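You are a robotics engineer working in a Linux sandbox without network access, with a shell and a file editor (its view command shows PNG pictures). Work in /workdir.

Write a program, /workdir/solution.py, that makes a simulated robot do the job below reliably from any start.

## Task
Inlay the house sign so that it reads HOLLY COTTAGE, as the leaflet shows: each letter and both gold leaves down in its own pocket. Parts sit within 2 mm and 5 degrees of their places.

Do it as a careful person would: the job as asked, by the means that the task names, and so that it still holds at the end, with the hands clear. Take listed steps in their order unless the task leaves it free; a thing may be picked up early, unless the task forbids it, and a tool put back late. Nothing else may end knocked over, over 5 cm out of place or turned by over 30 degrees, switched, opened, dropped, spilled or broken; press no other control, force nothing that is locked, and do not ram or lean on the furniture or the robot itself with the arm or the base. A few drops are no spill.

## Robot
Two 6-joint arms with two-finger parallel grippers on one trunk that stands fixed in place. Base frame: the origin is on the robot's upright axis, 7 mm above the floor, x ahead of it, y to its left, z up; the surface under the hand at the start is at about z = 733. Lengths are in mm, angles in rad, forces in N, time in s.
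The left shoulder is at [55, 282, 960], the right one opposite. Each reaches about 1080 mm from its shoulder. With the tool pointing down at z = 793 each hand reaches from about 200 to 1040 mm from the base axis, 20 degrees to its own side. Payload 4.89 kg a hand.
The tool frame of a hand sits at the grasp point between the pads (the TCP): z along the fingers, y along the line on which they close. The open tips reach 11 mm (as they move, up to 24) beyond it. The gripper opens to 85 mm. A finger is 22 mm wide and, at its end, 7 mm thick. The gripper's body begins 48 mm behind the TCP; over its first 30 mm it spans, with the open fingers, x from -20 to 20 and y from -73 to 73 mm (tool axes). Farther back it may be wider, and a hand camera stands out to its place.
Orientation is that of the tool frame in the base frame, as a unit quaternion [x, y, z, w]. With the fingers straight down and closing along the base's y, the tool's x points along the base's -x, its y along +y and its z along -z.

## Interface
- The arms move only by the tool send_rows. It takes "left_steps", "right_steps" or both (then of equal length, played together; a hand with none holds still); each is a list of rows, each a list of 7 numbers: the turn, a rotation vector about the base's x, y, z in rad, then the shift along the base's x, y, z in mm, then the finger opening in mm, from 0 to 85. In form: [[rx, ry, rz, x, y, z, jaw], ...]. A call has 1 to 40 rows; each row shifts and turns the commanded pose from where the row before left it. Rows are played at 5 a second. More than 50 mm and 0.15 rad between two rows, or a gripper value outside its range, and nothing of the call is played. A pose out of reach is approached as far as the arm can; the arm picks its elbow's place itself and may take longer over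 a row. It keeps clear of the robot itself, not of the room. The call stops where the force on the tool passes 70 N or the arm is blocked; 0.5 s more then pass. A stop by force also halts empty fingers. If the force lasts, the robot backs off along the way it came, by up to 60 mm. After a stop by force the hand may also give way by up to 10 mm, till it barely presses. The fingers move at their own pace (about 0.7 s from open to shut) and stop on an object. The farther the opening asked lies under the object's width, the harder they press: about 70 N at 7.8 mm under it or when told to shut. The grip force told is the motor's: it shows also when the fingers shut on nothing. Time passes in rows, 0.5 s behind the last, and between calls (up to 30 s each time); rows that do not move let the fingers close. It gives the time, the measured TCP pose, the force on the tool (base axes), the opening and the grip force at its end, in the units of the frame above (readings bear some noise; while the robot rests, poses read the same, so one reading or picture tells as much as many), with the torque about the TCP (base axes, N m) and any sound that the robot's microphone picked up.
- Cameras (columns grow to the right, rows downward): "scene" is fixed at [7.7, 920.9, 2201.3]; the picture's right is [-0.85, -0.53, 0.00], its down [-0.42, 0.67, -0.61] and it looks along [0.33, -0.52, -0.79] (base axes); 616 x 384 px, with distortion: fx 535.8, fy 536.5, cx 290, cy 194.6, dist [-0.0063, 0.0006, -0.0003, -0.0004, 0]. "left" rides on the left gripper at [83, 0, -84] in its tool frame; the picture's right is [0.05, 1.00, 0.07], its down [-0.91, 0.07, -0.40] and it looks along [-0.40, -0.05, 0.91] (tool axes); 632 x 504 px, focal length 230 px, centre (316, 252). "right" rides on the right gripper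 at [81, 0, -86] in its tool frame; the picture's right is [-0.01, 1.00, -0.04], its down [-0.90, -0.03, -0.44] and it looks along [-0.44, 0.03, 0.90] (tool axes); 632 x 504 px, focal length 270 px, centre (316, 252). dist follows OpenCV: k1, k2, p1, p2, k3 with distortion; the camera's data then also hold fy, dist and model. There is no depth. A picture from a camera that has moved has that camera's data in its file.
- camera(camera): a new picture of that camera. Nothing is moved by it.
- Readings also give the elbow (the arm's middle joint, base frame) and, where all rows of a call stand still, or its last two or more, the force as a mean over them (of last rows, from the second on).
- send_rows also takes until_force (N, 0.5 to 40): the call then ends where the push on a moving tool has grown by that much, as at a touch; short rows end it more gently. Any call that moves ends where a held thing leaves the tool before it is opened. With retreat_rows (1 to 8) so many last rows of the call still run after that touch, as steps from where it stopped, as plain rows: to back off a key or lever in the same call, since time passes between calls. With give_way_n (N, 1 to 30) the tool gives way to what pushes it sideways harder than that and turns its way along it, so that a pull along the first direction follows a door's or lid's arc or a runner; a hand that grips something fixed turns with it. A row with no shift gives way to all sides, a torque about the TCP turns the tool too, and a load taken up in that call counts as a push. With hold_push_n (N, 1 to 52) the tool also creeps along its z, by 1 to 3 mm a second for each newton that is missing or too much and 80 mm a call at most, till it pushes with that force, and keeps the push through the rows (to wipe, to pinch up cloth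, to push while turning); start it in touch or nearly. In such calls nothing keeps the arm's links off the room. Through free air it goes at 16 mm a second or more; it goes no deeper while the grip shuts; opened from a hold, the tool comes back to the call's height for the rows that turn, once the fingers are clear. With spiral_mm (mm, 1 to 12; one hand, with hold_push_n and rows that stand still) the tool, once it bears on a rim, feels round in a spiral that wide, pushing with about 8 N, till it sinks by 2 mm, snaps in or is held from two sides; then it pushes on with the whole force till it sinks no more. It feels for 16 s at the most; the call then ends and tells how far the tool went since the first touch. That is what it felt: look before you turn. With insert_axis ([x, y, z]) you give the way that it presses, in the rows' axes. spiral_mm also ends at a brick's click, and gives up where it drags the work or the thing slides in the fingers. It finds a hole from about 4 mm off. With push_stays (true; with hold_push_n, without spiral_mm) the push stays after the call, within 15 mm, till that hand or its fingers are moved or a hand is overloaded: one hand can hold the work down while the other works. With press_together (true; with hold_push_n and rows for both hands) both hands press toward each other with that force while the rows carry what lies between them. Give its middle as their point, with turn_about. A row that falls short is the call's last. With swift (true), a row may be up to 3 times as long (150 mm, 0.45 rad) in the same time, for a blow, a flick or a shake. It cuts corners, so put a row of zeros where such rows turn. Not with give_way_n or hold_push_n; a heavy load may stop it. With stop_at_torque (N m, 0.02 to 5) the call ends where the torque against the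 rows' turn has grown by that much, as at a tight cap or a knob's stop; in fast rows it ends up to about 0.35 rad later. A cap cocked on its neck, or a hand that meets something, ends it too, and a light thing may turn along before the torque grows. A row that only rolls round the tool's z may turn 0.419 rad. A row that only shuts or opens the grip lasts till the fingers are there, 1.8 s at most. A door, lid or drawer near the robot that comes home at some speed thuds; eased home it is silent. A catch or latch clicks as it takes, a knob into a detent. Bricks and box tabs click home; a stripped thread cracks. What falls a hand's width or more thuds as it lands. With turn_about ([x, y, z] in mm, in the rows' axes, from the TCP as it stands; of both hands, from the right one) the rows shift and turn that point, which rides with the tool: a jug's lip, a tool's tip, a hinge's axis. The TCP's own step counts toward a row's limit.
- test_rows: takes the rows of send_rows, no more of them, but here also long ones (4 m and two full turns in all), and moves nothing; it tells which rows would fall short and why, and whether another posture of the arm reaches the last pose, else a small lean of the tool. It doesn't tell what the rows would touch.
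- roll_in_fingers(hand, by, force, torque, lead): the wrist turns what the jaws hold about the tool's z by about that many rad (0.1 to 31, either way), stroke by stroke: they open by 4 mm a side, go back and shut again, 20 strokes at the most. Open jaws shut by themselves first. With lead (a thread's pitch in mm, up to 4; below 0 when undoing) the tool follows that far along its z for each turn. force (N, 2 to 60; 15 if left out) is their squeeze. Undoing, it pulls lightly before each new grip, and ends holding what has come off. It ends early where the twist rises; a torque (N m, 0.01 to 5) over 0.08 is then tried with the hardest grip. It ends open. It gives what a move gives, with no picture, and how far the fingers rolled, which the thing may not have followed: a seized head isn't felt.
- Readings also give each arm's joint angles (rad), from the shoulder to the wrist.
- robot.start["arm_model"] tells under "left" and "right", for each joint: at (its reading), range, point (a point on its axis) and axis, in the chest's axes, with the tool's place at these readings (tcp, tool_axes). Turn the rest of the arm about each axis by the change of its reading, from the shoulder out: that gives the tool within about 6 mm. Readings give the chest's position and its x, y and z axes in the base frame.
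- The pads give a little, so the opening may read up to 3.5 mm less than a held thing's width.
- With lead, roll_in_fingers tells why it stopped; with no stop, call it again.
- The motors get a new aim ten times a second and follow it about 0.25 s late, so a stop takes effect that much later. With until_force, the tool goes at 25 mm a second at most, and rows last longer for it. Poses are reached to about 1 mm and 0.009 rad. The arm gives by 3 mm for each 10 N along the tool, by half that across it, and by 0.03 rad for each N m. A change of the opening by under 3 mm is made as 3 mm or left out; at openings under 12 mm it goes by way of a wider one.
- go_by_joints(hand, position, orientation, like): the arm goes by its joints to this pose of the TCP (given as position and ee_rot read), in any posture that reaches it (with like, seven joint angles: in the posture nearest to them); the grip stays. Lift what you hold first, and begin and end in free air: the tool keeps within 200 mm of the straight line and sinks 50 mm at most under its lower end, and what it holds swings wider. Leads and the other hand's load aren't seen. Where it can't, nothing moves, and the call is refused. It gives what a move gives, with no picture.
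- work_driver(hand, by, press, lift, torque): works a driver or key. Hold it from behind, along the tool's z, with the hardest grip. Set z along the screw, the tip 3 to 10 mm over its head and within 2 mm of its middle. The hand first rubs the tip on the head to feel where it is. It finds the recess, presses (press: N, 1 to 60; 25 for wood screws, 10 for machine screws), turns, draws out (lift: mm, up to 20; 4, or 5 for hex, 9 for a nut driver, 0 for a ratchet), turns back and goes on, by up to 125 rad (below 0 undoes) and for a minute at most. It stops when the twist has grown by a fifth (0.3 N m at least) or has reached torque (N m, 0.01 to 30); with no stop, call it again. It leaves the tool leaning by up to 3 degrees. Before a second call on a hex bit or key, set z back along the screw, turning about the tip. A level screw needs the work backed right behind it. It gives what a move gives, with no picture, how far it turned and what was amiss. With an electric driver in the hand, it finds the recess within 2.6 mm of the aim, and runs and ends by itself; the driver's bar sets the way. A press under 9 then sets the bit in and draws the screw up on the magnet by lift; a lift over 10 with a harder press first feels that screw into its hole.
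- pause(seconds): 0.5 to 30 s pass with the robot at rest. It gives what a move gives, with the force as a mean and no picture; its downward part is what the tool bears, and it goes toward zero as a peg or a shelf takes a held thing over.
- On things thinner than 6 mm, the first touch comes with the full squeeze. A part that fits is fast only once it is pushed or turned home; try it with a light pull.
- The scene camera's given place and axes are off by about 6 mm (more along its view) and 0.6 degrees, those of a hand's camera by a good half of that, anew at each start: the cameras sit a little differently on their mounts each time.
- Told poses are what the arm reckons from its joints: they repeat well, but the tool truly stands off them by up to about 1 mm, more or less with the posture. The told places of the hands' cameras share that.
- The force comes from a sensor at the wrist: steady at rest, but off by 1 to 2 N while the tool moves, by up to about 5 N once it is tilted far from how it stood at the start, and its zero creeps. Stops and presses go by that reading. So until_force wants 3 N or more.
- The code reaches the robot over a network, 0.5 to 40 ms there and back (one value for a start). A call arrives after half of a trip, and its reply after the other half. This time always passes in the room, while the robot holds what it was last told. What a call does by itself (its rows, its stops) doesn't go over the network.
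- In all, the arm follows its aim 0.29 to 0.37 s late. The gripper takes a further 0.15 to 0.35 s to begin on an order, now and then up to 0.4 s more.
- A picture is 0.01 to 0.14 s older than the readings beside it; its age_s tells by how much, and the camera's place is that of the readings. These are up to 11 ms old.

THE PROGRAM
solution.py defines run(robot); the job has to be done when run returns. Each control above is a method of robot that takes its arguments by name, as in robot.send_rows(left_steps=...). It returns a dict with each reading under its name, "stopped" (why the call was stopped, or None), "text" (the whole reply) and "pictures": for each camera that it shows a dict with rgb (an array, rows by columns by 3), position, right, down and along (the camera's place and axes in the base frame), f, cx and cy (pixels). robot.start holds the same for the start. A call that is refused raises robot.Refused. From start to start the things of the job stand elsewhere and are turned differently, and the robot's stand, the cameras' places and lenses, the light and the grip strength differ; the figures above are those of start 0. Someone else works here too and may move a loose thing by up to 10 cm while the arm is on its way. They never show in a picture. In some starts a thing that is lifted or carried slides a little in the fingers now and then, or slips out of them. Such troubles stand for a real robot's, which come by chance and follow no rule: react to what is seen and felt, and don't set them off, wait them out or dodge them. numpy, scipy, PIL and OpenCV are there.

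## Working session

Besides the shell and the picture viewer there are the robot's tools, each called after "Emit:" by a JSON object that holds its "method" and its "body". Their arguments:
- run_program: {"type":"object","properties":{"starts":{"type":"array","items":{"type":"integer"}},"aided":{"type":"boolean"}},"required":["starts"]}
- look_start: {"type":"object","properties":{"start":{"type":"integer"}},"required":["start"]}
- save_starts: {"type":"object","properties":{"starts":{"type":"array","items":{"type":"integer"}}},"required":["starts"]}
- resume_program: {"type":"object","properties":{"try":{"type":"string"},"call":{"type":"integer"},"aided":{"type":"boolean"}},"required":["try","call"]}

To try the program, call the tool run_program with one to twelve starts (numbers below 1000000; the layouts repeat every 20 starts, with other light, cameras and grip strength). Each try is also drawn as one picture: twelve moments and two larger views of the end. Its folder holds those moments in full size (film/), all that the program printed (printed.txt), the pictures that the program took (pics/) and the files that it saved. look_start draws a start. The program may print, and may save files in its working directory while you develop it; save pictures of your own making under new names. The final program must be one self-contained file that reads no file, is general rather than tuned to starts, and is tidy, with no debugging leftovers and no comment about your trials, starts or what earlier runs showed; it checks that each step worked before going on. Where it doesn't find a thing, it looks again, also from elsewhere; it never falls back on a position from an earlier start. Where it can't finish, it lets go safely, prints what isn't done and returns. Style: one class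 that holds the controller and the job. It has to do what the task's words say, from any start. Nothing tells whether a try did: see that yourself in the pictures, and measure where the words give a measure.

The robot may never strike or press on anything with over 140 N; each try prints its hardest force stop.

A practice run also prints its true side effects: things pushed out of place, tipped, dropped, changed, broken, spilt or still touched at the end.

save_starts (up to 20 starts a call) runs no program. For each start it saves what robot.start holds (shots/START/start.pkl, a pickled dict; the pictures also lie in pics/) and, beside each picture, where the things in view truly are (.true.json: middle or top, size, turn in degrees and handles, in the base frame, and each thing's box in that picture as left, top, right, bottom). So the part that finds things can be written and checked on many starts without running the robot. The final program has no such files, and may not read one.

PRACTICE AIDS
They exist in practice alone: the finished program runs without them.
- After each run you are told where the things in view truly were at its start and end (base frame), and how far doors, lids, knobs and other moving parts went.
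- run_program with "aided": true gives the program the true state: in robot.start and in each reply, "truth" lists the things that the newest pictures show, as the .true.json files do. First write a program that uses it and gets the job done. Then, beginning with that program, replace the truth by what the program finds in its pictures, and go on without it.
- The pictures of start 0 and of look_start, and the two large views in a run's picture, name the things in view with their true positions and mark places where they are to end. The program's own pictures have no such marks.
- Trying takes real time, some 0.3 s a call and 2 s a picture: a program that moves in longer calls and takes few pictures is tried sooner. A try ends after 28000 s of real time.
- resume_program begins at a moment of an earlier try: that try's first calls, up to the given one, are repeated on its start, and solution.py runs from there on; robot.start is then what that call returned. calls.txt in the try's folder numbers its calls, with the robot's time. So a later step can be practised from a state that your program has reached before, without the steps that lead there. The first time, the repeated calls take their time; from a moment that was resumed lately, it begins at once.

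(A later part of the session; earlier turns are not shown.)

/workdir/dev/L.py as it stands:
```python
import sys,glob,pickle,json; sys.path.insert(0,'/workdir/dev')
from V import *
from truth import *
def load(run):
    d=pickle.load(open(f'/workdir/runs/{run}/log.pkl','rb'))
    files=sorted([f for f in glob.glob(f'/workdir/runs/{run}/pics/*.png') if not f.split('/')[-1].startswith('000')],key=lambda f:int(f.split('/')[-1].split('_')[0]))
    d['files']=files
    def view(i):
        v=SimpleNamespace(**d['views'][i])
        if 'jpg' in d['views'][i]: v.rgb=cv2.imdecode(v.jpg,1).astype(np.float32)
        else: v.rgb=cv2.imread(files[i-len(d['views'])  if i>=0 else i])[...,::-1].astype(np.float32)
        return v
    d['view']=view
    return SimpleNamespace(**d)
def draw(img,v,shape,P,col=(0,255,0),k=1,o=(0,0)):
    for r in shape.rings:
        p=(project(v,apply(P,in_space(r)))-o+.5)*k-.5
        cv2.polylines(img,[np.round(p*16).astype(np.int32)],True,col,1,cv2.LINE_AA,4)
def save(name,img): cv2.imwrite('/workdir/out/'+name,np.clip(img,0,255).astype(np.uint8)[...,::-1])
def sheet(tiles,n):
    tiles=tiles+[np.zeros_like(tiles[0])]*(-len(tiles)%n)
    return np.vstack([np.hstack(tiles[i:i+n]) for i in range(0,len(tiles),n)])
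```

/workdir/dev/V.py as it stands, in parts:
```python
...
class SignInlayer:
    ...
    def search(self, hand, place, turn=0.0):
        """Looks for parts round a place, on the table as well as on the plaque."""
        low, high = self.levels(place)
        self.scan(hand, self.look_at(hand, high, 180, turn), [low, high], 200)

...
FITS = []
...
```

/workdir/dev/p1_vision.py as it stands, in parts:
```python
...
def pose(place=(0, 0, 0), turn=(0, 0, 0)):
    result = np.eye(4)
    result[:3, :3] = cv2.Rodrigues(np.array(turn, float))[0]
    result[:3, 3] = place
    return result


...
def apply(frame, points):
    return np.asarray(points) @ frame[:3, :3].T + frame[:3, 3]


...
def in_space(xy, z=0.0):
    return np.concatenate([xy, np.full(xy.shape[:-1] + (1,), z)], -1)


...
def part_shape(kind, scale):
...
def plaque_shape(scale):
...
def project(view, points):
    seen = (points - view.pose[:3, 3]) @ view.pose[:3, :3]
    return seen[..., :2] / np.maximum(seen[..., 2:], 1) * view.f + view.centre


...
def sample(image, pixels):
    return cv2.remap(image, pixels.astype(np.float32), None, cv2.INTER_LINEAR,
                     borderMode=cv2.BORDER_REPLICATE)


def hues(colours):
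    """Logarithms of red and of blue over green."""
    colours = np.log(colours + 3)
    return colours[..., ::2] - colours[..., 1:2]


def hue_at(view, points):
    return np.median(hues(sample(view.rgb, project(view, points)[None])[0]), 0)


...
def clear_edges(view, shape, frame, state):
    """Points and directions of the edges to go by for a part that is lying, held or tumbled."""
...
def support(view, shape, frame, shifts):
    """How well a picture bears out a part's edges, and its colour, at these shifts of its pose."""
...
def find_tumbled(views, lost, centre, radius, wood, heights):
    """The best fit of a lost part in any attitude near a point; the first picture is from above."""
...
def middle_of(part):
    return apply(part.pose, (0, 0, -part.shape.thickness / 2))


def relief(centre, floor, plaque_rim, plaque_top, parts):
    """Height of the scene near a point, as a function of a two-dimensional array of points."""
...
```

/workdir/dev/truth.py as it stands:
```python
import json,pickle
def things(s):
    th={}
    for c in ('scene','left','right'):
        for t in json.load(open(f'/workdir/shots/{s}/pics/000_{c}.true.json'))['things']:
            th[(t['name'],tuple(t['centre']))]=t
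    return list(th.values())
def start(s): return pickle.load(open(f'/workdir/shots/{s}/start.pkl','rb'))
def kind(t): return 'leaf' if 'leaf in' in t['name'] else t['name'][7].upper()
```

```bash
cd /workdir && grep -h "hunt" runs/013_start39/log.txt | sed 's/\[\([0-9]*\), [0-9, ]*\]/v\1/' | cut -c1-150; echo; grep -h "hunt" runs/013_start1/log.txt | sed 's/\[\([0-9]*\), [0-9, ]*\]/v\1/' | cut -c1-150
```

```text
  328   hunt 0 L 130 v44 [669.5 100.8  38.9] tilt 89 0.68 elsewhere 0.29
  380   hunt 1 L 45 v49 [669.5 100.6  38.8] tilt 90 0.72 elsewhere 0.13
  457   hunt 2 L 130 v58 [495.7 -15.7  14.9] tilt 91 0.65 elsewhere 0.35
  543   hunt 3 L 130 v67 [492.1  56.2  14.7] tilt 90 0.71 elsewhere 0.37
  629   hunt 4 L 130 v76 [495.8 126.8  14.9] tilt 90 0.66 elsewhere 0.39
  716   hunt 5 L 130 v85 [ 487.4 -114.6   14.5] tilt 90 0.69 elsewhere 0.26
  802   hunt 6 L 130 v94 [495.5 -16.2  14.9] tilt 91 0.63 elsewhere 0.37
  885   hunt 7 L 130 v103 [447.9  31.3  14.6] tilt 90 0.66 elsewhere 0.33
  971   hunt 8 L 130 v112 [543.2 -16.8  14.7] tilt 90 0.67 elsewhere 0.38
 1056   hunt 9 L 130 v121 [495.4  53.8  14.9] tilt 90 0.64 elsewhere 0.37
 1141   hunt 10 L 130 v130 [494.5 124.2  14.9] tilt 90 0.71 elsewhere 0.41
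 1223   hunt 11 L 130 v139 [472.7 -88.7  15. ] tilt 90 0.59 elsewhere 0.26
 1300   hunt 12 L 130 v148 [519.3 -17.6  14.8] tilt 91 0.62 elsewhere 0.39
 1382   hunt 13 L 130 v157 [450.5  33.2  14.7] tilt 90 0.68 elsewhere 0.00
 1463   hunt 14 L 130 v166 [544.1 -17.8  14.7] tilt 90 0.66 elsewhere 0.25
 1600   hunt 15 C 130 v180 [652.9  14.1  17.8] tilt 89 0.70 elsewhere 0.36
 1650   hunt 16 C 45 v185 [653.   14.1  17.8] tilt 90 0.74 elsewhere 0.31
 1853   hunt 17 T 130 v210 [786.4 103.4  46.3] tilt 89 0.37 elsewhere 0.36
 2028   hunt 18 G 130 v233 [536.7 106.6  18.8] tilt 47 0.74 elsewhere 0.37
 2093   hunt 19 G 45 v239 [536.4 107.   18.6] tilt 47 0.80 elsewhere 0.00

  228   hunt 0 L 130 v29 [ 717.4 -142.4   12.8] tilt 120 0.37 elsewhere 0.34
  520   hunt 1 L 130 v58 [530.9  -3.8  10. ] tilt 105 0.37 elsewhere 0.36
  576   hunt 2 L 130 v63 [ 750.8 -270.5   28.7] tilt 45 0.44 elsewhere 0.33
  624   hunt 3 L 130 v68 [630.4 -16.9  29. ] tilt 32 0.35 elsewhere 0.36
  670   hunt 4 L 130 v73 [696.9 -13.2  40. ] tilt 96 0.41 elsewhere 0.41
  901   hunt 5 L 130 v96 [ 704.2 -152.6   55.9] tilt 62 0.37 elsewhere 0.36
  993   hunt 6 L 130 v107 [876.2  -3.5   6.7] tilt 115 0.40 elsewhere 0.32
 1086   hunt 7 L 130 v118 [874.1 -12.9  10.7] tilt 66 0.41 elsewhere 0.35
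 1178   hunt 8 L 130 v129 [639.3 -17.6  28.7] tilt 96 0.36 elsewhere 0.30
 1397   hunt 9 C 45 v156 [ 810.8 -223.5   13.5] tilt 21 0.82 elsewhere 0.26
 1667   hunt 10 A 130 v189 [745.6   2.5  32.4] tilt 90 0.59 elsewhere 0.39
 1803   hunt 11 G 130 v203 [ 811.8 -223.3   19.3] tilt 90 0.42 elsewhere 0.31
 2021   hunt 12 G 130 v226 [ 735.5 -137.4   24.9] tilt 69 0.40 elsewhere 0.32
 2072   hunt 13 G 130 v231 [ 811.5 -222.8   19.5] tilt 90 0.78 elsewhere 0.36
 2117   hunt 14 G 45 v236 [ 811.5 -222.8   19.5] tilt 90 0.78 elsewhere 0.26
 2285   hunt 15 leaf 130 v258 [832.7  43.   11.7] tilt 90 0.29 elsewhere 0.20
 2504   hunt 16 leaf 130 v281 [832.8  42.6  11.9] tilt 91 0.47 elsewhere 0.19
```

```bash
cd /workdir && grep -v "  over\|  touch\|  push\|  plaque\|  held\|  seat \|resync\|calib" runs/013_start1/log.txt | cut -c1-200 | awk '($1>185 && $1<300) || ($1>850 && $1<905) || ($1>1290 && $1<1440) || ($1>1555 && $1<1612)' | sed 's/sides.*direct/../'
```

```text
  188   grip 38.23 38.20 36.00 [0.0, 0.7, 1.2]
  195   testdrop L [643.34 -45.57 819.72] 36.30
  195   LOST L [643.41 -45.48 819.81] 64.10 
  199   scan 27 T(697,-63,37|0.82,0.44)
  206   scan 28 C(668,-22,41|0.82,0.79)
  228   hunt 0 L 130 [29, 30, 31, 32, 33] [ 717.4 -142.4   12.8] tilt 120 0.37 elsewhere 0.34
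  228  plan left T [697. -63.] .. False 25.08
  265   scan 34 T(697,-63,37|0.81,0.48)
  265  plan left T [697. -63.] .. False 24.08
  269   measure 35 [ 0.17  0.04 -2.27 -0.    0.11  0.36] tilt 0.92 h 20.28 0.83 [0.79]
  274   grip 38.23 38.20 37.40 [0.0, 0.4, 0.8]
  282   laid [-0.2   0.28 -0.77  0.11 -0.23 -0.23] stopped in row 5 (left hand): the force 
  286  plan right L [ 731. -318.] .. True 0.51
  296   scan 36 T(751,-280,21|0.99,0.91) L(731,-318,20|0.99,0.88) E(702,-272,22|0.98,0.84) T(649,-378,20|0.99,0.75) leaf(782,-337,20|0.98,0.67)
  296  plan right L [ 731. -318.] .. True -0.89
  299   measure 37 [ 0.03  0.02 -0.71  0.29 -0.95  0.07] tilt 0.33 h 4.87 0.98 [0.98]
  852   scan 91 T(751,-280,19|0.99,0.89) E(702,-272,22|0.99,0.78,t9) leaf(782,-338,20|0.99,0.65) L(684,-164,43|0.84,0.38,t14)
  852  plan right L [ 684. -164.] .. True 0.11
  861   scan 92 E(703,-273,21|0.97,0.56,t9) L(751,-272,19|0.81,0.59)
  861  plan right L [ 751. -272.] .. True 0.10
  868   scan 93 T(752,-280,21|0.98,0.89) E(702,-272,23|0.92,0.57)
  868   PHANTOM
  873   scan 94 T(751,-280,21|0.99,0.91) E(702,-272,21|0.98,0.90) leaf(782,-337,21|0.96,0.68)
  879   scan 95 T(649,-378,21|1.00,0.84) C(595,-304,20|0.96,0.89) T(752,-280,21|0.99,0.79) E(702,-272,22|0.96,0.75) leaf(782,-337,21|0.94,0.62)
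  901   hunt 5 L 130 [96, 97, 98, 99, 100] [ 704.2 -152.6   55.9] tilt 62 0.37 elsewhere 0.36
 1295   scan 143 C(595,-304,20|0.99,0.91) Y(471,-327,15|0.91,0.67) L(548,-21,16|0.86,0.31)
 1295  plan right L [548. -21.] .. True 3.11
 1300   scan 144 
 1300   PHANTOM
 1303   scan 145 O(580,165,14|0.98,0.75)
 1309   scan 146 O(580,166,13|0.98,0.87) L(648,-19,35|0.84,0.38)
 1309   NOPLAN
 1309 == Y
 1309  plan right Y [ 471. -327.] .. True 0.42
 1316   scan 147 C(594,-303,20|0.99,0.90) Y(471,-327,14|0.99,0.74)
 1316  plan right Y [ 471. -327.] .. True -0.58
 1318   measure 148 [ 0.1   0.05  0.42 -0.35 -0.08 -0.  ] tilt 0.09 h -0.36 0.91 [0.93]
 1324   grip 38.23 38.20 37.60 [-0.2, 0.6, 0.5]
 1342 == C
 1342  plan right C [ 594. -303.] .. True 0.07
 1350   scan 151 C(594,-303,20|0.97,0.90) T(649,-378,20|0.99,0.80) E(703,-272,23|0.98,0.77,t10)
 1350  plan right C [ 594. -303.] .. True -0.93
 1353   measure 152 [ 0.05  0.02 -0.38 -0.03  0.05 -0.07] tilt 0.34 h 5.51 0.95 [0.96]
 1358   grip 39.62 39.20 34.90 [-0.5, 0.7, 1.7]
 1363   testdrop C [ 800.85 -146.1   821.12] 27.51
 1363   LOST C [ 800.67 -146.07  820.98] 64.40 
 1368   scan 153 T(752,-280,20|0.99,0.92) C(812,-222,19|0.94,0.78,t19) leaf(783,-338,20|0.98,0.34)
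 1368  plan right C [ 812. -222.] .. True 1.13
 1374   scan 154 C(812,-221,20|0.94,0.61,t21)
 1374  plan right C [ 812. -221.] .. True 0.13
 1377   measure 155 [-0.04 -0.14  0.05 -0.18  0.09 -0.07] tilt 20.93 h 5.86 0.95 [0.9]
 1377   STEEP
 1377  plan right C [ 812. -221.] .. False 25.58
 1397   hunt 9 C 45 [156, 157, 158, 159, 160] [ 810.8 -223.5   13.5] tilt 21 0.82 elsewhere 0.26
 1397  plan right C [ 812. -221.] .. False 24.58
 1421   grip 32.05 32.00 36.60 [-0.4, 1.7, 1.3]
 1429   laid [-0.2  -0.62 -0.21 -0.06  0.15  0.03] stopped in row 5 (right hand): the force
 1433  plan right C [538.  86.] .. True 0.09
 1437   scan 162 O(580,166,14|0.98,0.89) C(538,86,14|0.97,0.84)
 1437  plan right C [538.  86.] .. True -0.91
 1556   grip 38.23 38.20 35.40 [0.1, 0.2, 1.1]
 1563   testdrop T [655.75  36.57 821.12] 15.14
 1563   LOST T [655.86  36.49 820.87] 63.70 
 1569   scan 177 T(594,43,15|0.98,0.84) G(767,191,19|0.97,0.80) A(683,254,26|0.94,0.63)
 1569  plan right T [466.  10.] .. True 0.05
 1573   scan 178 T(591,43,17|0.98,0.77) T(467,10,14|0.81,0.47)
 1573  plan right T [467.  10.] .. True -0.95
 1576   measure 179 [ 0.01  0.07 -0.21 -0.81 -2.55 -0.4 ] tilt 3.31 h -0.63 0.66 [0.68]
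 1576   MEASURE FAILED
 1576  plan right T [467.  10.] .. True 0.05
 1578   scan 180 T(591,44,16|0.99,0.63)
 1578  plan right T [ 752. -280.] .. True 0.09
 1582   scan 181 T(752,-280,20|0.99,0.92) E(702,-272,22|0.97,0.86,t10) leaf(783,-337,21|0.98,0.77)
 1582  plan right T [ 752. -280.] .. True -0.91
 1585   measure 182 [ 0.01  0.04 -0.49 -0.08 -0.8   0.06] tilt 0.41 h 5.63 0.99 [0.98]
 1591   grip 38.23 38.20 35.60 [0.1, 0.1, 2.0]
 1607 == T
 1607   NOPLAN
 1607 == A
 1607  plan left A [683. 254.] .. True 0.46
```

View /workdir/runs/013_start1/film.png

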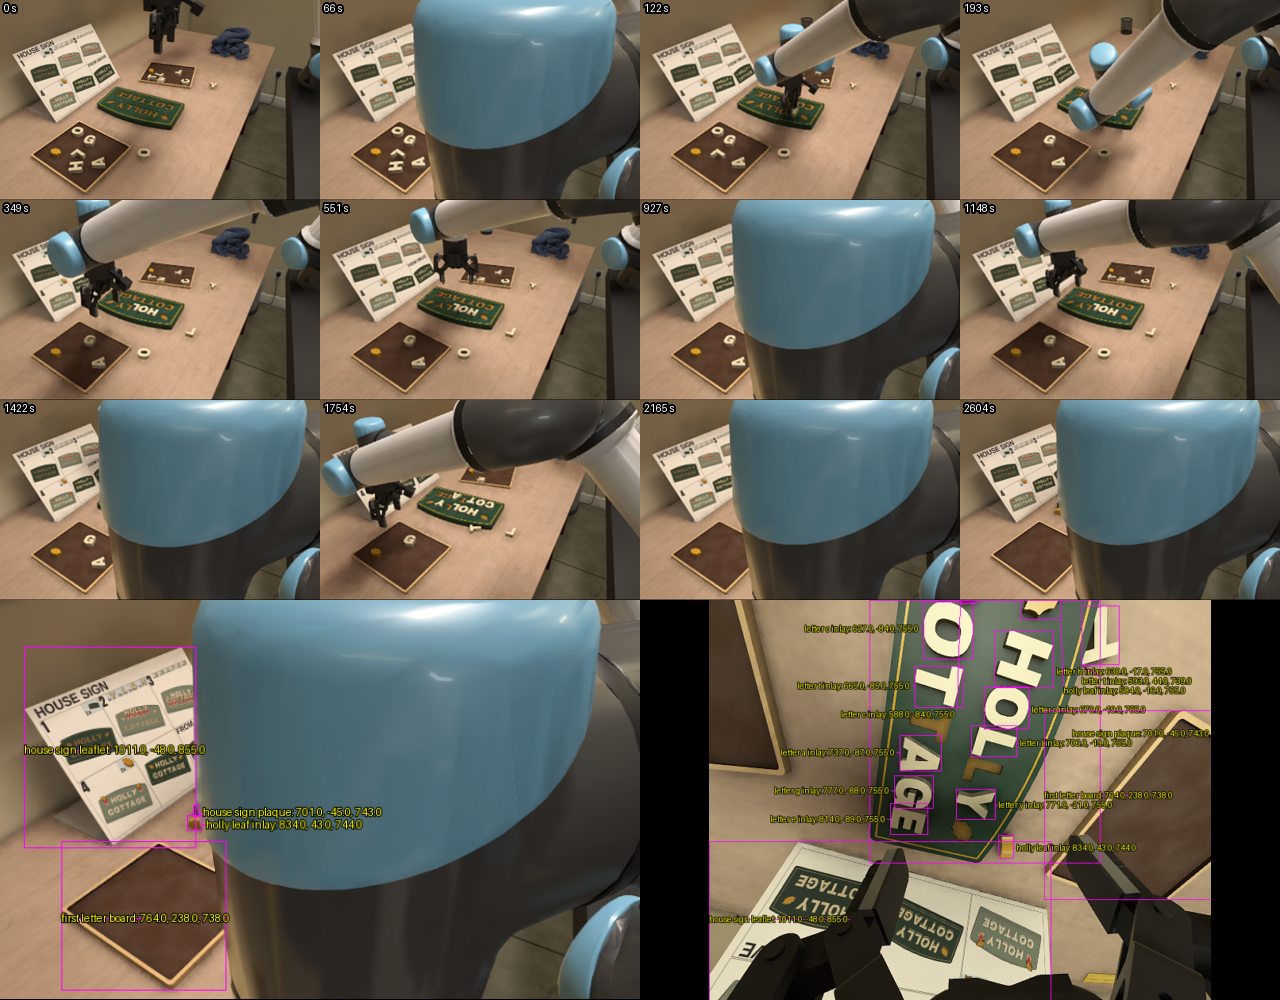

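```bash
cd /workdir/dev && cat > crop.py <<'EOF'
from L import *
# crop.py RUN half k  id:x,y,z ...
R=load(sys.argv[1]); half=int(sys.argv[2]); k=float(sys.argv[3]); tiles=[]
for a in sys.argv[4:]:
    i,p=a.split(':'); v=R.view(int(i)); p=np.array(p.split(','),float)
    if len(p)==2: p=np.r_[p,v.plaque_pose[2,3]]
    c=project(v,p)
    img=cv2.resize(cv2.getRectSubPix(v.rgb.astype(np.uint8),(2*half,2*half),(float(c[0]),float(c[1]))),None,fx=k,fy=k,interpolation=cv2.INTER_CUBIC)
    cv2.putText(img,i,(4,14),0,.5,(255,0,0)); tiles.append(img)
save('a.png',sheet(tiles,min(4,len(tiles))))
EOF
python3 crop.py 013_start1 75 2 28:690,-45 34:697,-63 178:467,10 180:593,44 281:834,43 282:834,43 283:834,43 203:811,-223; grep -v "  over\|  touch\|  push\|  plaque\|  held\|resync\|calib" ../runs/013_start1/log.txt | cut -c1-180 | awk '($1>1765 && $1<1810) || ($1>2500)' | sed 's/sides.*direct/../'
```

```text
 1770   testdrop G [ 751.57 -117.77  819.72] 31.76
 1770   LOST G [ 751.43 -117.73  819.81] 64.40 
 1774   BLOCKED left [ 8.3   2.9   2.07  0.13  0.31 -1.29]  [ 753.9 -120.4  866.4]
 1774   scan 201 E(701,-275,15|0.99,0.72)
 1780   scan 202 C(674,-25,41|0.82,0.57)
 1803   hunt 11 G 130 [203, 204, 205, 206, 207] [ 811.8 -223.3   19.3] tilt 90 0.42 elsewhere 0.31
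 2504   hunt 16 leaf 130 [281, 282, 283, 284, 285] [832.8  42.6  11.9] tilt 91 0.47 elsewhere 0.19
 2504   NOPLAN
 2540   seat [ 0.25  0.4   0.74 -0.    0.16 -0.06] 0.93 0.93 2
 2540   seat [ 0.75 -0.03  0.83 -0.89  0.54  0.34] 0.94 0.94 2
 2540   seat [ 0.07  0.23  0.83 -1.96  4.01  0.53] 0.94 0.94 2
 2540   UNSEATED L
 2540   seat [ 0.54  0.44 -8.15 -8.02 12.51 -0.29] 0.69 0.69 2
 2540   UNSEATED L
 2540   seat [ 0.45 -0.3   0.26 -0.31 -0.21 -0.26] 0.95 0.95 2
 2540   seat [0.82 0.31 0.7  0.18 0.03 0.52] 0.92 0.92 2
 2540   seat [ 0.33  0.51  0.81  0.76  0.27 -0.34] 0.93 0.93 2
 2540   seat [ 0.01  0.43  0.89  0.8   2.14 -0.46] 0.93 0.93 2
 2540   seat [ 0.16  0.43 -7.76 -1.55  2.61 -0.13] 0.69 0.69 2
 2540   UNSEATED T
 2540   seat [-0.06 -0.07  0.99  0.08 -0.05  0.12] 0.92 0.92 2
 2540   seat [-0.11 -0.17  0.31 -0.    0.38  0.01] 0.92 0.92 2
 2540   seat [-0.14 -0.23  0.36  0.07 -0.07  0.02] 0.94 0.94 2
 2540   seat [-0.96 -0.81  1.16  1.33 -0.62  0.02] 0.96 0.96 2
 2540   seat [-2.84  2.27  1.8  -0.6   4.81 -1.01] 0.51 0.51 2
 2540   UNSEATED leaf
 2540 == L
 2540  plan left L [706. -19.] .. True 0.04
 2545   scan 289 L(706,-19,31|0.99,0.90)
 2545  plan left L [706. -19.] .. True -0.96
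 2550   seat [-0.11  0.17 -0.38  0.11 -0.47  0.3 ] 0.97 0.97 2
 2550 == L
 2550  plan left L [738. -19.] .. True 0.04
 2553   scan 291 
 2553   PHANTOM
 2557   scan 292 
 2557  plan right L [ 769. -163.] .. True 0.51
 2570   scan 293 
 2570   PHANTOM
 2576   scan 294 L(691,-23,35|0.83,0.45)
 2576  plan right T [703. -86.] .. False 25.04
 2581   scan 295 
 2581   PHANTOM
 2585   scan 296 T(595,41,17|0.88,0.50)
 2585   NOPLAN
 2585 == T
 2585  plan right T [723.  62.] .. True 0.07
 2592   scan 297 T(595,43,16|0.99,0.86)
 2592   NOPLAN
 2592 == leaf
 2592  plan right leaf [819. -21.] .. True 0.02
 2596   scan 298 
 2596   PHANTOM
 2600   scan 299 
 2600   NOPLAN
 2604 CRASH Traceback (most recent call last):
  File "solution.py", line 1843, in run
    job.work()
    ~~~~~~~~^^
  File "solution.py", line 1782, in work
    self.inspect()
    ~~~~~~~~~~~~^^
  File "solution.py", line 1751, in inspect
    self.review_plaque(hand)
    ~~~~~~~~~~~~~~~~~~^^^^^^
  File "solution.py", line 1219, in review_plaque
    view = self.look(hand)
  File "solution.py", line 1106, in look
    return keep(self, hand, make_view(picture, hand.correction, tool, self.width(hand)))  #DBG
  File "solution.py", line 1809, in keep
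    if job.state["time_s"] > (2600 if DROP_TEST else 1600) or sum(l.split()[1].isupper() for l in LOG) > (60 if DROP_TEST else 30): raise KeyError("watchdog")
                                                                                                                                    ^^^^^^^^^^^^^^^^^^^^^^^^^^
KeyError: 'watchdog'
```

View /workdir/out/a.png

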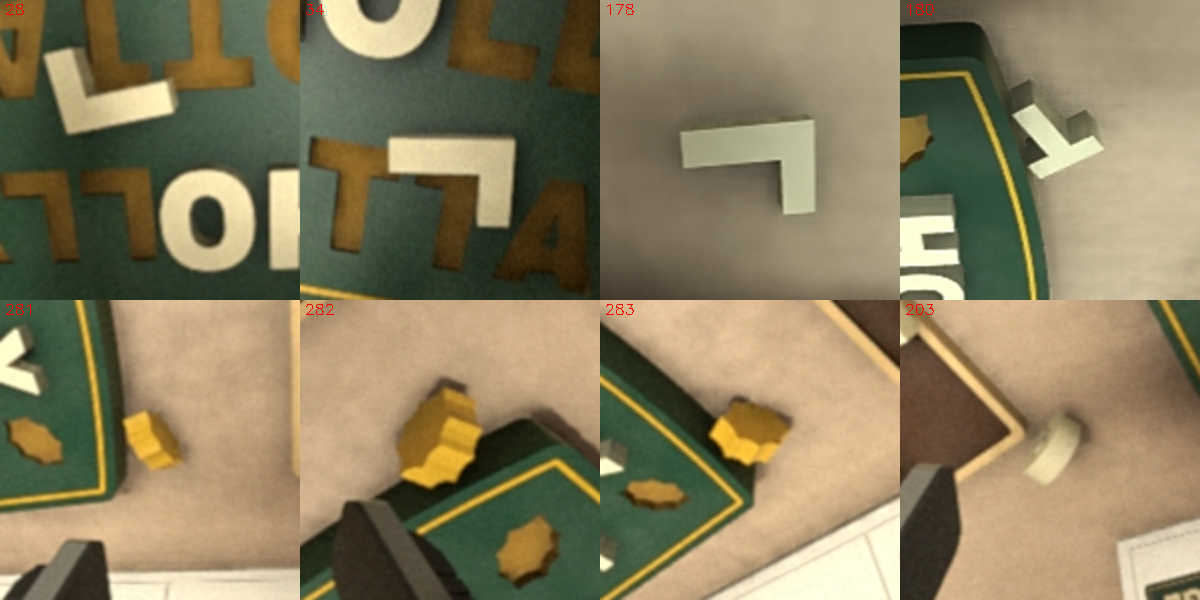

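```bash
cd /workdir && python3 - <<'EOF'
import re,glob,numpy as np
ex=[];sv=[]
for f in sorted(glob.glob('runs/01[012]_*/log.txt')):
    L=open(f).read().split('\n'); last=None; q=[]
    for i,l in enumerate(L):
        m=re.search(r'plan (\w+) (\w+) \[ *(-?\d+)\. +(-?\d+)\.\]',l)
        if m: last=(m[2],int(m[3]),int(m[4]))
        if ' scan ' in l:
            for k,x,y,z,a,b in re.findall(r'(\w+)\((-?\d+),(-?\d+),(-?\d+)\|([\d.]+),([\d.]+)',l):
                if last is None: sv.append((float(a),float(b),k,f[5:16],x,y))
                elif last[0]==k and np.hypot(int(x)-last[1],int(y)-last[2])<20: ex.append((float(a),float(b),k,f[5:16],l.split()[2]))
print(len(ex),sorted(ex)[:12]); print(len(sv),sorted(sv)[:16])
print(sorted(ex,key=lambda e:e[1])[:5])
EOF
grep -n "" runs/013_start39/calls.txt | awk -F'[ :]+' 'NR>195 && NR<215' | cut -c1-170; grep -n " 177[0-9]\.\| 177[0-9] " runs/013_start1/calls.txt | cut -c1-420 | head
```

```text
265 [(0.84, 0.46, 'L', '012_start39', '126'), (0.85, 0.8, 'leaf', '012_start33', '72'), (0.86, 0.63, 'E', '011_start33', '68'), (0.87, 0.66, 'L', '011_start37', '29'), (0.89, 0.73, 'leaf', '010_start13', '69'), (0.89, 0.73, 'leaf', '012_start33', '71'), (0.89, 0.76, 'leaf', '011_start33', '77'), (0.9, 0.74, 'leaf', '011_start33', '76'), (0.92, 0.74, 'A', '010_start6/', '53'), (0.93, 0.37, 'leaf', '010_start13', '96'), (0.93, 0.41, 'leaf', '010_start13', '85'), (0.94, 0.65, 'L', '011_start37', '31')]
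338 [(0.8, 0.55, 'C', '011_start37', '714', '-343'), (0.81, 0.42, 'H', '011_start37', '489', '268'), (0.82, 0.29, 'L', '012_start33', '867', '-106'), (0.82, 0.3, 'L', '011_start33', '866', '-107'), (0.82, 0.32, 'L', '011_start28', '704', '354'), (0.82, 0.42, 'L', '010_start6/', '1015', '97'), (0.82, 0.5, 'L', '011_start37', '872', '199'), (0.83, 0.31, 'L', '012_start28', '702', '355'), (0.84, 0.35, 'H', '011_start25', '456', '585'), (0.84, 0.45, 'leaf', '011_start37', '838', '-376'), (0.85, 0.31, 'L', '012_start33', '787', '-142'), (0.86, 0.31, 'L', '011_start20', '767', '213'), (0.86, 0.47, 'C', '011_start37', '646', '234'), (0.86, 0.5, 'L', '011_start37', '650', '342'), (0.87, 0.28, 'C', '011_start37', '648', '241'), (0.87, 0.35, 'L', '012_start21', '733', '-317')]
[(0.93, 0.37, 'leaf', '010_start13', '96'), (0.93, 0.41, 'leaf', '010_start13', '85'), (0.84, 0.46, 'L', '012_start39', '126'), (0.95, 0.59, 'A', '011_start28', '55'), (0.96, 0.6, 'leaf', '011_start28', '74')]
196:196 428.8 s send_rows
197:197 428.8 s camera
198:198 434.8 s send_rows
199:199 434.8 s camera
200:200 440.8 s send_rows
201:201 440.8 s camera
202:202 445.7 s send_rows
203:203 445.7 s camera
204:204 449.6 s send_rows
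205:205 449.6 s camera
206:206 453.1 s send_rows
207:207 453.1 s camera
208:208 456.9 s send_rows
209:209 456.9 s camera
210:210 489.4 s send_rows
211:211 489.4 s camera
212:212 491.0 s send_rows
213:213 492.9 s send_rows
214:214 494.7 s send_rows
707:707 1770.5 s send_rows
708:708 1774.2 s send_rows
709:709 1774.2 s camera
710:710 1779.7 s send_rows
711:711 1779.7 s camera
```

```bash
cd /workdir && sed -n 183,194p runs/013_start39/calls.txt && cat > solution.py <<'EOF'
import numpy as np
from scipy.spatial.transform import Rotation
def run(robot):
    s=robot.start; R=Rotation.from_quat(s['right_ee_rot']).as_matrix(); print(R.round(2), s['right_position'], s['right_width'], s['right_ft_force'])
    def go(d,j,n=1):
        s=robot.send_rows(right_steps=[[0,0,0,*map(float,d),j]]*n); print(s['right_position'],s['right_width'],s['right_ft_force']); robot.camera(camera='right')
    robot.camera(camera='right')
    go((0,0,0),26.2,3)
    for _ in range(4): go(-R[:,2]*5.5,26.2)
    go((0,0,35),72); go((0,0,0),72,3)
EOF
```

```text
183 400.9 s camera
184 402.6 s send_rows
185 404.4 s send_rows
186 406.5 s send_rows
187 407.5 s send_rows
188 412.6 s send_rows
189 413.8 s send_rows
190 415.6 s send_rows
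191 417.3 s send_rows
192 418.1 s send_rows
193 420.2 s send_rows
194 425.3 s send_rows
```

Emit:
{"method": "resume_program", "body": {"try": "013_start39", "call": 190}}

```text
start 39: the program ran to its end; ended at 423 s after 15 calls; force stops 0; side effects: none; picture: runs/014_start39/film.png
truly, at the start (base frame, mm): house sign plaque middle [733.0, 127.0, 762.0], turned 179.0 degrees; letter h inlay middle [630.0, 454.0, 764.0], turned -130.0 degrees; letter o inlay middle [797.0, 399.0, 764.0], turned 63.0 degrees; letter l inlay middle [730.0, 538.0, 767.0], turned 160.0 degrees; letter l inlay middle [829.0, -208.0, 764.0], turned 3.0 degrees; letter y inlay middle [631.0, -228.0, 758.0], turned -59.0 degrees; letter c inlay middle [724.0, 431.0, 764.0], turned 39.0 degrees; letter o inlay middle [538.0, 344.0, 758.0], turned -36.0 degrees; letter t inlay middle [531.0, 506.0, 758.0], turned -47.0 degrees; letter t inlay middle [751.0, -237.0, 764.0], turned -127.0 degrees; letter a inlay middle [878.0, -58.0, 768.0], turned 73.0 degrees; letter g inlay middle [590.0, -91.0, 758.0], turned 175.0 degrees; letter e inlay middle [826.0, -121.0, 764.0], turned -80.0 degrees; holly leaf inlay middle [802.0, 525.0, 764.0], turned 108.0 degrees; holly leaf inlay middle [902.0, -147.0, 764.0], turned -130.0 degrees; first letter board middle [721.0, 455.0, 755.0], turned -80.0 degrees
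truly, at the end (base frame, mm): house sign plaque middle [733.0, 127.0, 762.0], turned 179.0 degrees; letter h inlay middle [813.0, 96.0, 776.0], turned 179.0 degrees; letter o inlay middle [797.0, 399.0, 764.0], turned 63.0 degrees; letter l inlay middle [728.0, 97.0, 776.0], turned 178.0 degrees; letter l inlay middle [495.0, -16.0, 765.0], turned -124.0 degrees; letter y inlay middle [631.0, -228.0, 758.0], turned -59.0 degrees; letter c inlay middle [724.0, 431.0, 764.0], turned 39.0 degrees; letter o inlay middle [769.0, 97.0, 776.0], turned -1.0 degrees; letter t inlay middle [531.0, 506.0, 758.0], turned -47.0 degrees; letter t inlay middle [751.0, -237.0, 764.0], turned -127.0 degrees; letter a inlay middle [878.0, -58.0, 768.0], turned 73.0 degrees; letter g inlay middle [590.0, -91.0, 758.0], turned 175.0 degrees; letter e inlay middle [826.0, -121.0, 764.0], turned -80.0 degrees; holly leaf inlay middle [802.0, 525.0, 764.0], turned 108.0 degrees; holly leaf inlay middle [902.0, -147.0, 764.0], turned -130.0 degrees; yellow cloth middle [436.0, 787.0, 769.0], its own corners [[523.0, 853.0, 750.0], [429.0, 800.0, 750.0], [328.0, 696.0, 750.0], [432.0, 887.0, 750.0]], 28% lying open
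[[-0.71 -0.5   0.5 ]
 [-0.7   0.5  -0.5 ]
 [-0.   -0.71 -0.71]] [476.3, 12.7, 789.3] 16.5 [-1.1, -2.1, -0.1]
[476.3, 12.7, 789.3] 26.1 [-1.1, -2.0, 0.1]
[473.3, 15.3, 793.4] 26.1 [-0.7, -1.9, 0.1]
[470.8, 17.7, 797.2] 26.1 [-0.3, -2.1, -0.4]
[467.4, 20.7, 801.4] 26.1 [-0.9, -2.3, 0.2]
[465.1, 23.3, 804.8] 26.1 [-1.0, -2.2, -0.2]
[465.0, 23.3, 840.0] 72.5 [-1.0, -1.9, -0.2]
[465.0, 23.3, 840.0] 72.5 [-0.5, -1.9, -0.6]
```

```bash
cd /workdir/dev && python3 - <<'EOF'
from L import *
fs=sorted(glob.glob('/workdir/runs/014_start39/pics/*right.png'))[-8:]
save('a.png',sheet([cv2.resize(cv2.imread(f)[60:260,200:430,::-1],None,fx=1.3,fy=1.3) for f in fs],4))
EOF
```

```text
(no output)
```

View /workdir/out/a.png

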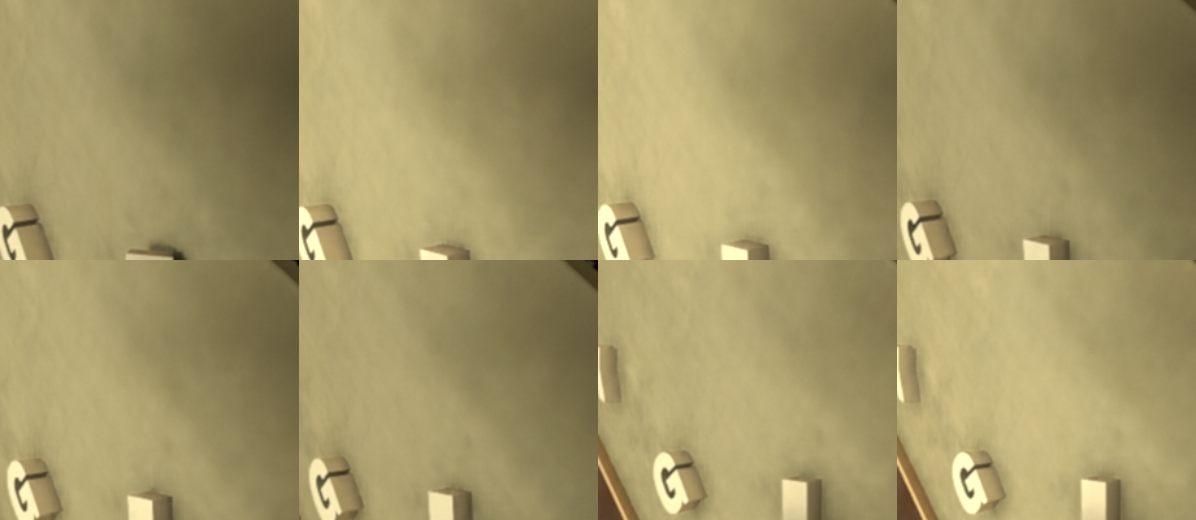

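```bash
cd /workdir/dev && python3 - <<'EOF'
from L import *
fs=sorted(glob.glob('/workdir/runs/014_start39/pics/*right.png'))[-8:]
save('a.png',sheet([cv2.imread(f)[215:415,200:430,::-1] for f in fs],4))
EOF
```

```text
(no output)
```

View /workdir/out/a.png

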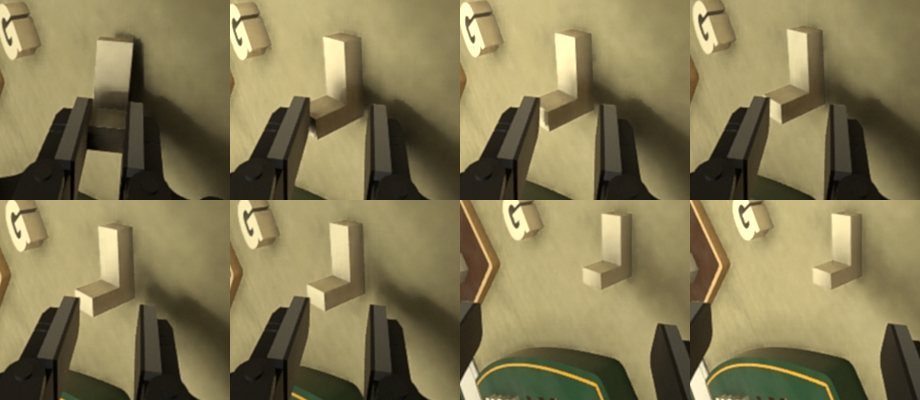

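```bash
cd /workdir/dev && cat > t_tb.py <<'EOF'
from L import *
import time
from multiprocessing import Pool
def hunt(a):
    run,n=a.split(':'); R=load(run); h=R.hunts[int(n)]
    vs=[R.view(i) for i in h['ids']]; P=vs[0].plaque_pose; pl=plaque_shape(R.scale); sh=part_shape(h['kind'],R.scale); tz=h['table']
    parts=[SimpleNamespace(shape=part_shape(k,R.scale),pose=p) for k,p in h['parts']]
    hs=relief(h['centre'],tz,apply(P,in_space(pl.rim))[:,:2],P[2,3],parts)
    t=time.time(); f=find_tumbled(vs,SimpleNamespace(shape=sh,pose=h['lost']),h['centre'],h['radius'],R.wood[vs[0].hand],hs); F=list(FITS)
    out=f'{a} {sh.kind} t{time.time()-t:.0f}'
    if f is None: return out,[]
    oth=[g for g in F if norm(middle_of(g)-middle_of(f))>20][:1]
    for g in [f]+oth:
        s=np.array([support(v,sh,g.pose,np.zeros((1,3)))[:,0] for v in vs])
        out+=f'\n   q {g.quality:.2f} {(middle_of(g)-(0,0,tz)).round()} tilt {np.degrees(np.arccos(g.pose[2,2])):.0f} edge {s[:,0]} col {s[:,1]}'
    tiles=[]
    for v in vs:
        c=project(v,middle_of(f)).round().astype(int); k=2
        img=cv2.resize(cv2.getRectSubPix(v.rgb.astype(np.uint8),(101,101),(float(np.clip(c[0],0,600)),float(np.clip(c[1],0,500)))),None,fx=k,fy=k,interpolation=cv2.INTER_CUBIC)
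        for p in ((project(v,apply(f.pose,clear_edges(v,sh,f.pose,'tumbled')[0]))-c+50.5)*k-.5).round().astype(int).clip(0,201): img[p[1],p[0]]=(255,0,0)
        tiles.append(img)
    return out,tiles
if __name__=='__main__':
    T=[]
    for out,tiles in Pool(3).map(hunt,sys.argv[1:]): print(out); T+=tiles
    save('a.png',sheet(T,5))
EOF
nproc; OMP_NUM_THREADS=1 python3 t_tb.py 013_start1:15 013_start1:16 013_start39:17 013_start1:2; grep -v "  over\|  touch\|  push\|  plaque\|resync\|calib" ../runs/013_start39/log.txt | cut -c1-190 | awk '($1>1690 && $1<1730) || ($1>1815 && $1<1900)|| ($1>2020 && $1<2135)' | sed 's/gcost.*direct/../'
```

```text
2
013_start1:15 leaf t41
   q 0.29 [833.  43.  12.] tilt 90 edge [0.58 0.66 0.69 0.5  0.59] col [-0.84 -0.78 -0.48 -0.94 -0.34]
   q 0.20 [799. -58.  85.] tilt 153 edge [ 0.45 -0.    0.   -0.    0.02] col [-1. -0. -0. -0. -1.]
013_start1:16 leaf t35
   q 0.47 [833.  43.  12.] tilt 91 edge [0.61 0.75 0.   0.   0.72] col [-0.78 -0.57 -0.   -0.   -0.64]
   q 0.19 [808.  66.  62.] tilt 17 edge [ 0.44 -0.   -0.    0.    0.01] col [-0.86 -0.   -0.   -0.   -1.  ]
013_start39:17 T t43
   q 0.37 [786. 103.  46.] tilt 89 edge [-0.03  0.   -0.    0.22  0.35] col [-0.08 -0.   -0.   -0.02 -0.02]
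   q 0.36 [723. 103.  37.] tilt 114 edge [0.17 0.   0.   0.36 0.65] col [-0.36 -0.   -0.   -0.27  0.  ]
013_start1:2 L t26
   q 0.44 [ 751. -271.   29.] tilt 45 edge [ 0.16 -0.    0.    0.64  0.04] col [-0.03 -0.   -0.    0.   -0.24]
   q 0.33 [ 737. -281.   12.] tilt 80 edge [ 0.2  -0.    0.    0.41  0.16] col [-0.35  0.   -0.   -0.19 -0.55]
 1693   measure 192 [-0.01 -0.02 -0.62  0.46 -0.2  -0.06] tilt 0.27 h -0.91 0.86 [0.9]
 1698   grip 44.88 44.40 65.00 [-1.7, 0.7, 1.0]
 1703   held 193 [ 0.37  0.24  0.   -0.   -0.    0.2 ] 0.44 44.40
 1718   seat [-0.28  0.59  0.   -0.    0.01 -0.75] 0.57 0.97 1
 1718   UNSEATED C
 1718  plan left C [862. 171.] sides 0 rest 0 tooltilt 0 room 8.00 .. True 0.01
 1721   scan 195 C(858,171,40|0.96,0.93)
 1721  plan left C [858. 171.] sides 0 rest 0 tooltilt 1 room 8.00 .. True -0.99
 1724   seat [ 3.38 -0.15  5.3   0.08  0.45  3.07] 0.96 0.96 2
 1724   measure 196 [-0.02  0.05 -0.21 -0.43 -0.25  0.06] tilt 0.46 h 23.74 0.97 [0.96]
 1820   testdrop T [707.77 229.48 840.52] 29.23
 1820   LOST T [707.57 229.42 840.61] 68.40 
 1824   scan 208 T(697,205,40|0.98,0.86)
 1831   scan 209 T(697,205,41|0.97,0.86)
 1853   hunt 17 T 130 [210, 211, 212, 213, 214] [786.4 103.4  46.3] tilt 89 0.37 elsewhere 0.36
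 1853  plan left T [697. 205.] sides 0 rest 0 tooltilt 2 room 8.00 .. True 0.03
 1888   scan 215 T(697,205,40|0.98,0.82)
 1888  plan left T [697. 205.] sides 0 rest 0 tooltilt 1 room 8.00 .. True -0.97
 1891   measure 216 [ 0.   -0.03 -0.71 -0.1   1.15 -0.02] tilt 0.40 h 23.53 0.97 [0.97]
 1897   grip 43.29 42.90 63.50 [-0.6, 1.0, -0.1]
 1899   held 217 [ 0.45 -0.07  0.   -0.   -0.02  0.21] 0.75 42.90
 2028   hunt 18 G 130 [233, 234, 235, 236, 237] [536.7 106.6  18.8] tilt 47 0.74 elsewhere 0.37
 2028  plan right G [531. 107.] sides 0 rest 0 tooltilt 31 room 14.00 .. False 27.88
 2063   PICK FAILED [-0.24  0.15 -8.23  0.16  0.04  0.18] stopped in row 6 (right hand): the force on the tool changed by as much as was asked; the commanded pose now lies on the row's line,
 2067  plan left G [531. 107.] sides 0 rest 0 tooltilt 31 room 14.00 .. False 31.04
 2093   hunt 19 G 45 [239, 240, 241, 242, 243] [536.4 107.   18.6] tilt 47 0.80 elsewhere 0.00
 2093  plan left G [530. 107.] sides 0 rest 0 tooltilt 31 room 14.00 .. False 29.84
 2114   grip 44.81 44.40 61.30 [-4.1, 0.9, -0.4]
 2122   laid [ 0.81 -0.58 -0.09  0.06  0.22  0.01] stopped in row 5 (left hand): the force 
 2126  plan left G [489. -81.] sides 0 rest 0 tooltilt 0 room 8.00 .. True 0.01
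 2128   scan 245 G(490,-81,15|0.97,0.81)
 2128  plan left G [490. -81.] sides 0 rest 0 tooltilt 1 room 8.00 .. True -0.99
 2130   measure 246 [ 0.08 -0.05  0.61  0.83  0.03 -0.5 ] tilt 0.44 h -0.12 0.90 [0.92]
```

View /workdir/out/a.png

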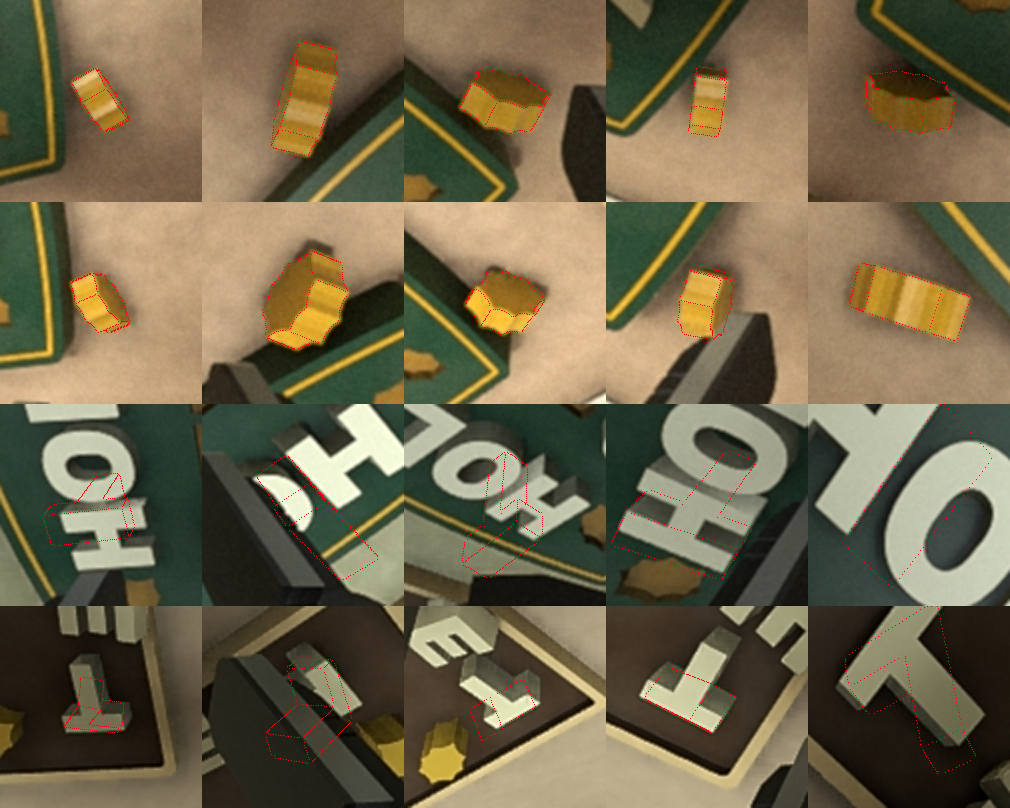

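```bash
cd /workdir/dev && python3 - <<'EOF'
from L import *
R=load('013_start1'); sh=part_shape('leaf',R.scale)
for n in (15,16):
    h=R.hunts[n]
    for i in h['ids']:
        v=R.view(i); sm=cv2.GaussianBlur(v.rgb,(0,0),1)
        hu=hues(sample(sm,project(v,apply(h['best'][0],sh.body[::7]))[None])[0])-R.wood[v.hand]
        print(n,i,v.hand,np.percentile(hu[:,0],(10,50,90)),np.percentile(hu[:,1],(10,50,90)),'table',hue_at(v,np.array([[860,60,h['table']],[850,80,h['table']]]))-R.wood[v.hand])
print(R.wood)
EOF
cat t_col.py | head -30
```

```text
15 258 left [-0.1  -0.05 -0.02] [-0.31  0.05  0.39] table [-0.1   0.63]
15 259 left [-0.07 -0.01  0.02] [-0.32 -0.13  0.31] table [-0.08  0.62]
15 260 left [-0.04 -0.02  0.03] [-0.37 -0.27 -0.04] table [-0.1   0.62]
15 261 left [-0.1  -0.06 -0.03] [-0.22  0.16  0.4 ] table [-0.11  0.48]
15 262 left [0.   0.03 0.06] [-0.68 -0.34 -0.04] table [-0.1  0.6]
16 281 left [-0.06 -0.04  0.  ] [-0.33 -0.2   0.03] table [-0.14  0.63]
16 282 left [-0.05 -0.01  0.02] [-0.36 -0.24 -0.13] table [-0.14  0.65]
16 283 left [-0.06  0.    0.03] [-0.36 -0.24 -0.09] table [-0.15  0.63]
16 284 left [-0.07 -0.05 -0.01] [-0.23 -0.06  0.18] table [-0.19  0.68]
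16 285 left [-0.09 -0.05 -0.02] [-0.38 -0.13  0.24] table [-0.14  0.63]
{'left': array([ 0.31, -0.89], dtype=float32), 'right': array([ 0.19, -0.7 ], dtype=float32)}
from L import *
ch=lambda c:np.log((c[...,[0,2]]+3)/(c[...,1:2]+3))
rows=[]
for s in range(0,40):
    st=start(s); T=things(s); pl=[t for t in T if 'plaque' in t['name']][0]; sc=max(pl['size'][:2])/360; pq=plaque_shape(sc)
    P=flat([*pl['centre'][:2],pl['foot_top_z'][1]],np.radians(pl['yaw'])); J=SignInlayer(SimpleNamespace(start=st))
    for h in J.hands:
        v=make_view(st['pictures'][h.name],tool=h.aim,jaw=85)
        F,q=fit_plaque(v,pq,P,PLAQUE_ANYWHERE,(9,6,4,2.5,1.5))
        if q<.6: continue
        v.pose=P@inv(F)@v.pose
        pts=np.vstack([apply(raised(P@p.pose,-2),p.shape.face) for p in pq.pockets]); pts=pts[in_sight(v,pts)]
        w=np.median(ch(sample(v.rgb,project(v,pts)[None])[0]),0)
        for t in T:
            if 'inlay' not in t['name']: continue
            sh=part_shape(kind(t),sc); G=flat([*t['centre'][:2],t['foot_top_z'][1]],np.radians(t['yaw']))
            if not in_sight(v,apply(G,sh.points)).all(): continue
            f=fit_part([v],sh,G,LEVEL,(2,1.5))
            if f.quality>.75: rows.append((s,kind(t)=='leaf',*w,*ch(f.colour),f.colour.mean()))
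r=np.array(rows)
pc=lambda a:np.percentile(a,(0,2,50,98,100),axis=0).T
print('wood\n',pc(r[:,2:4]))
for k in (0,1):
    m=r[r[:,1]==k]; print(['cream','gold'][k],len(m),'\n',pc(m[:,4:7]),'\nrel wood\n',pc(m[:,4:6]-m[:,2:4]))
```

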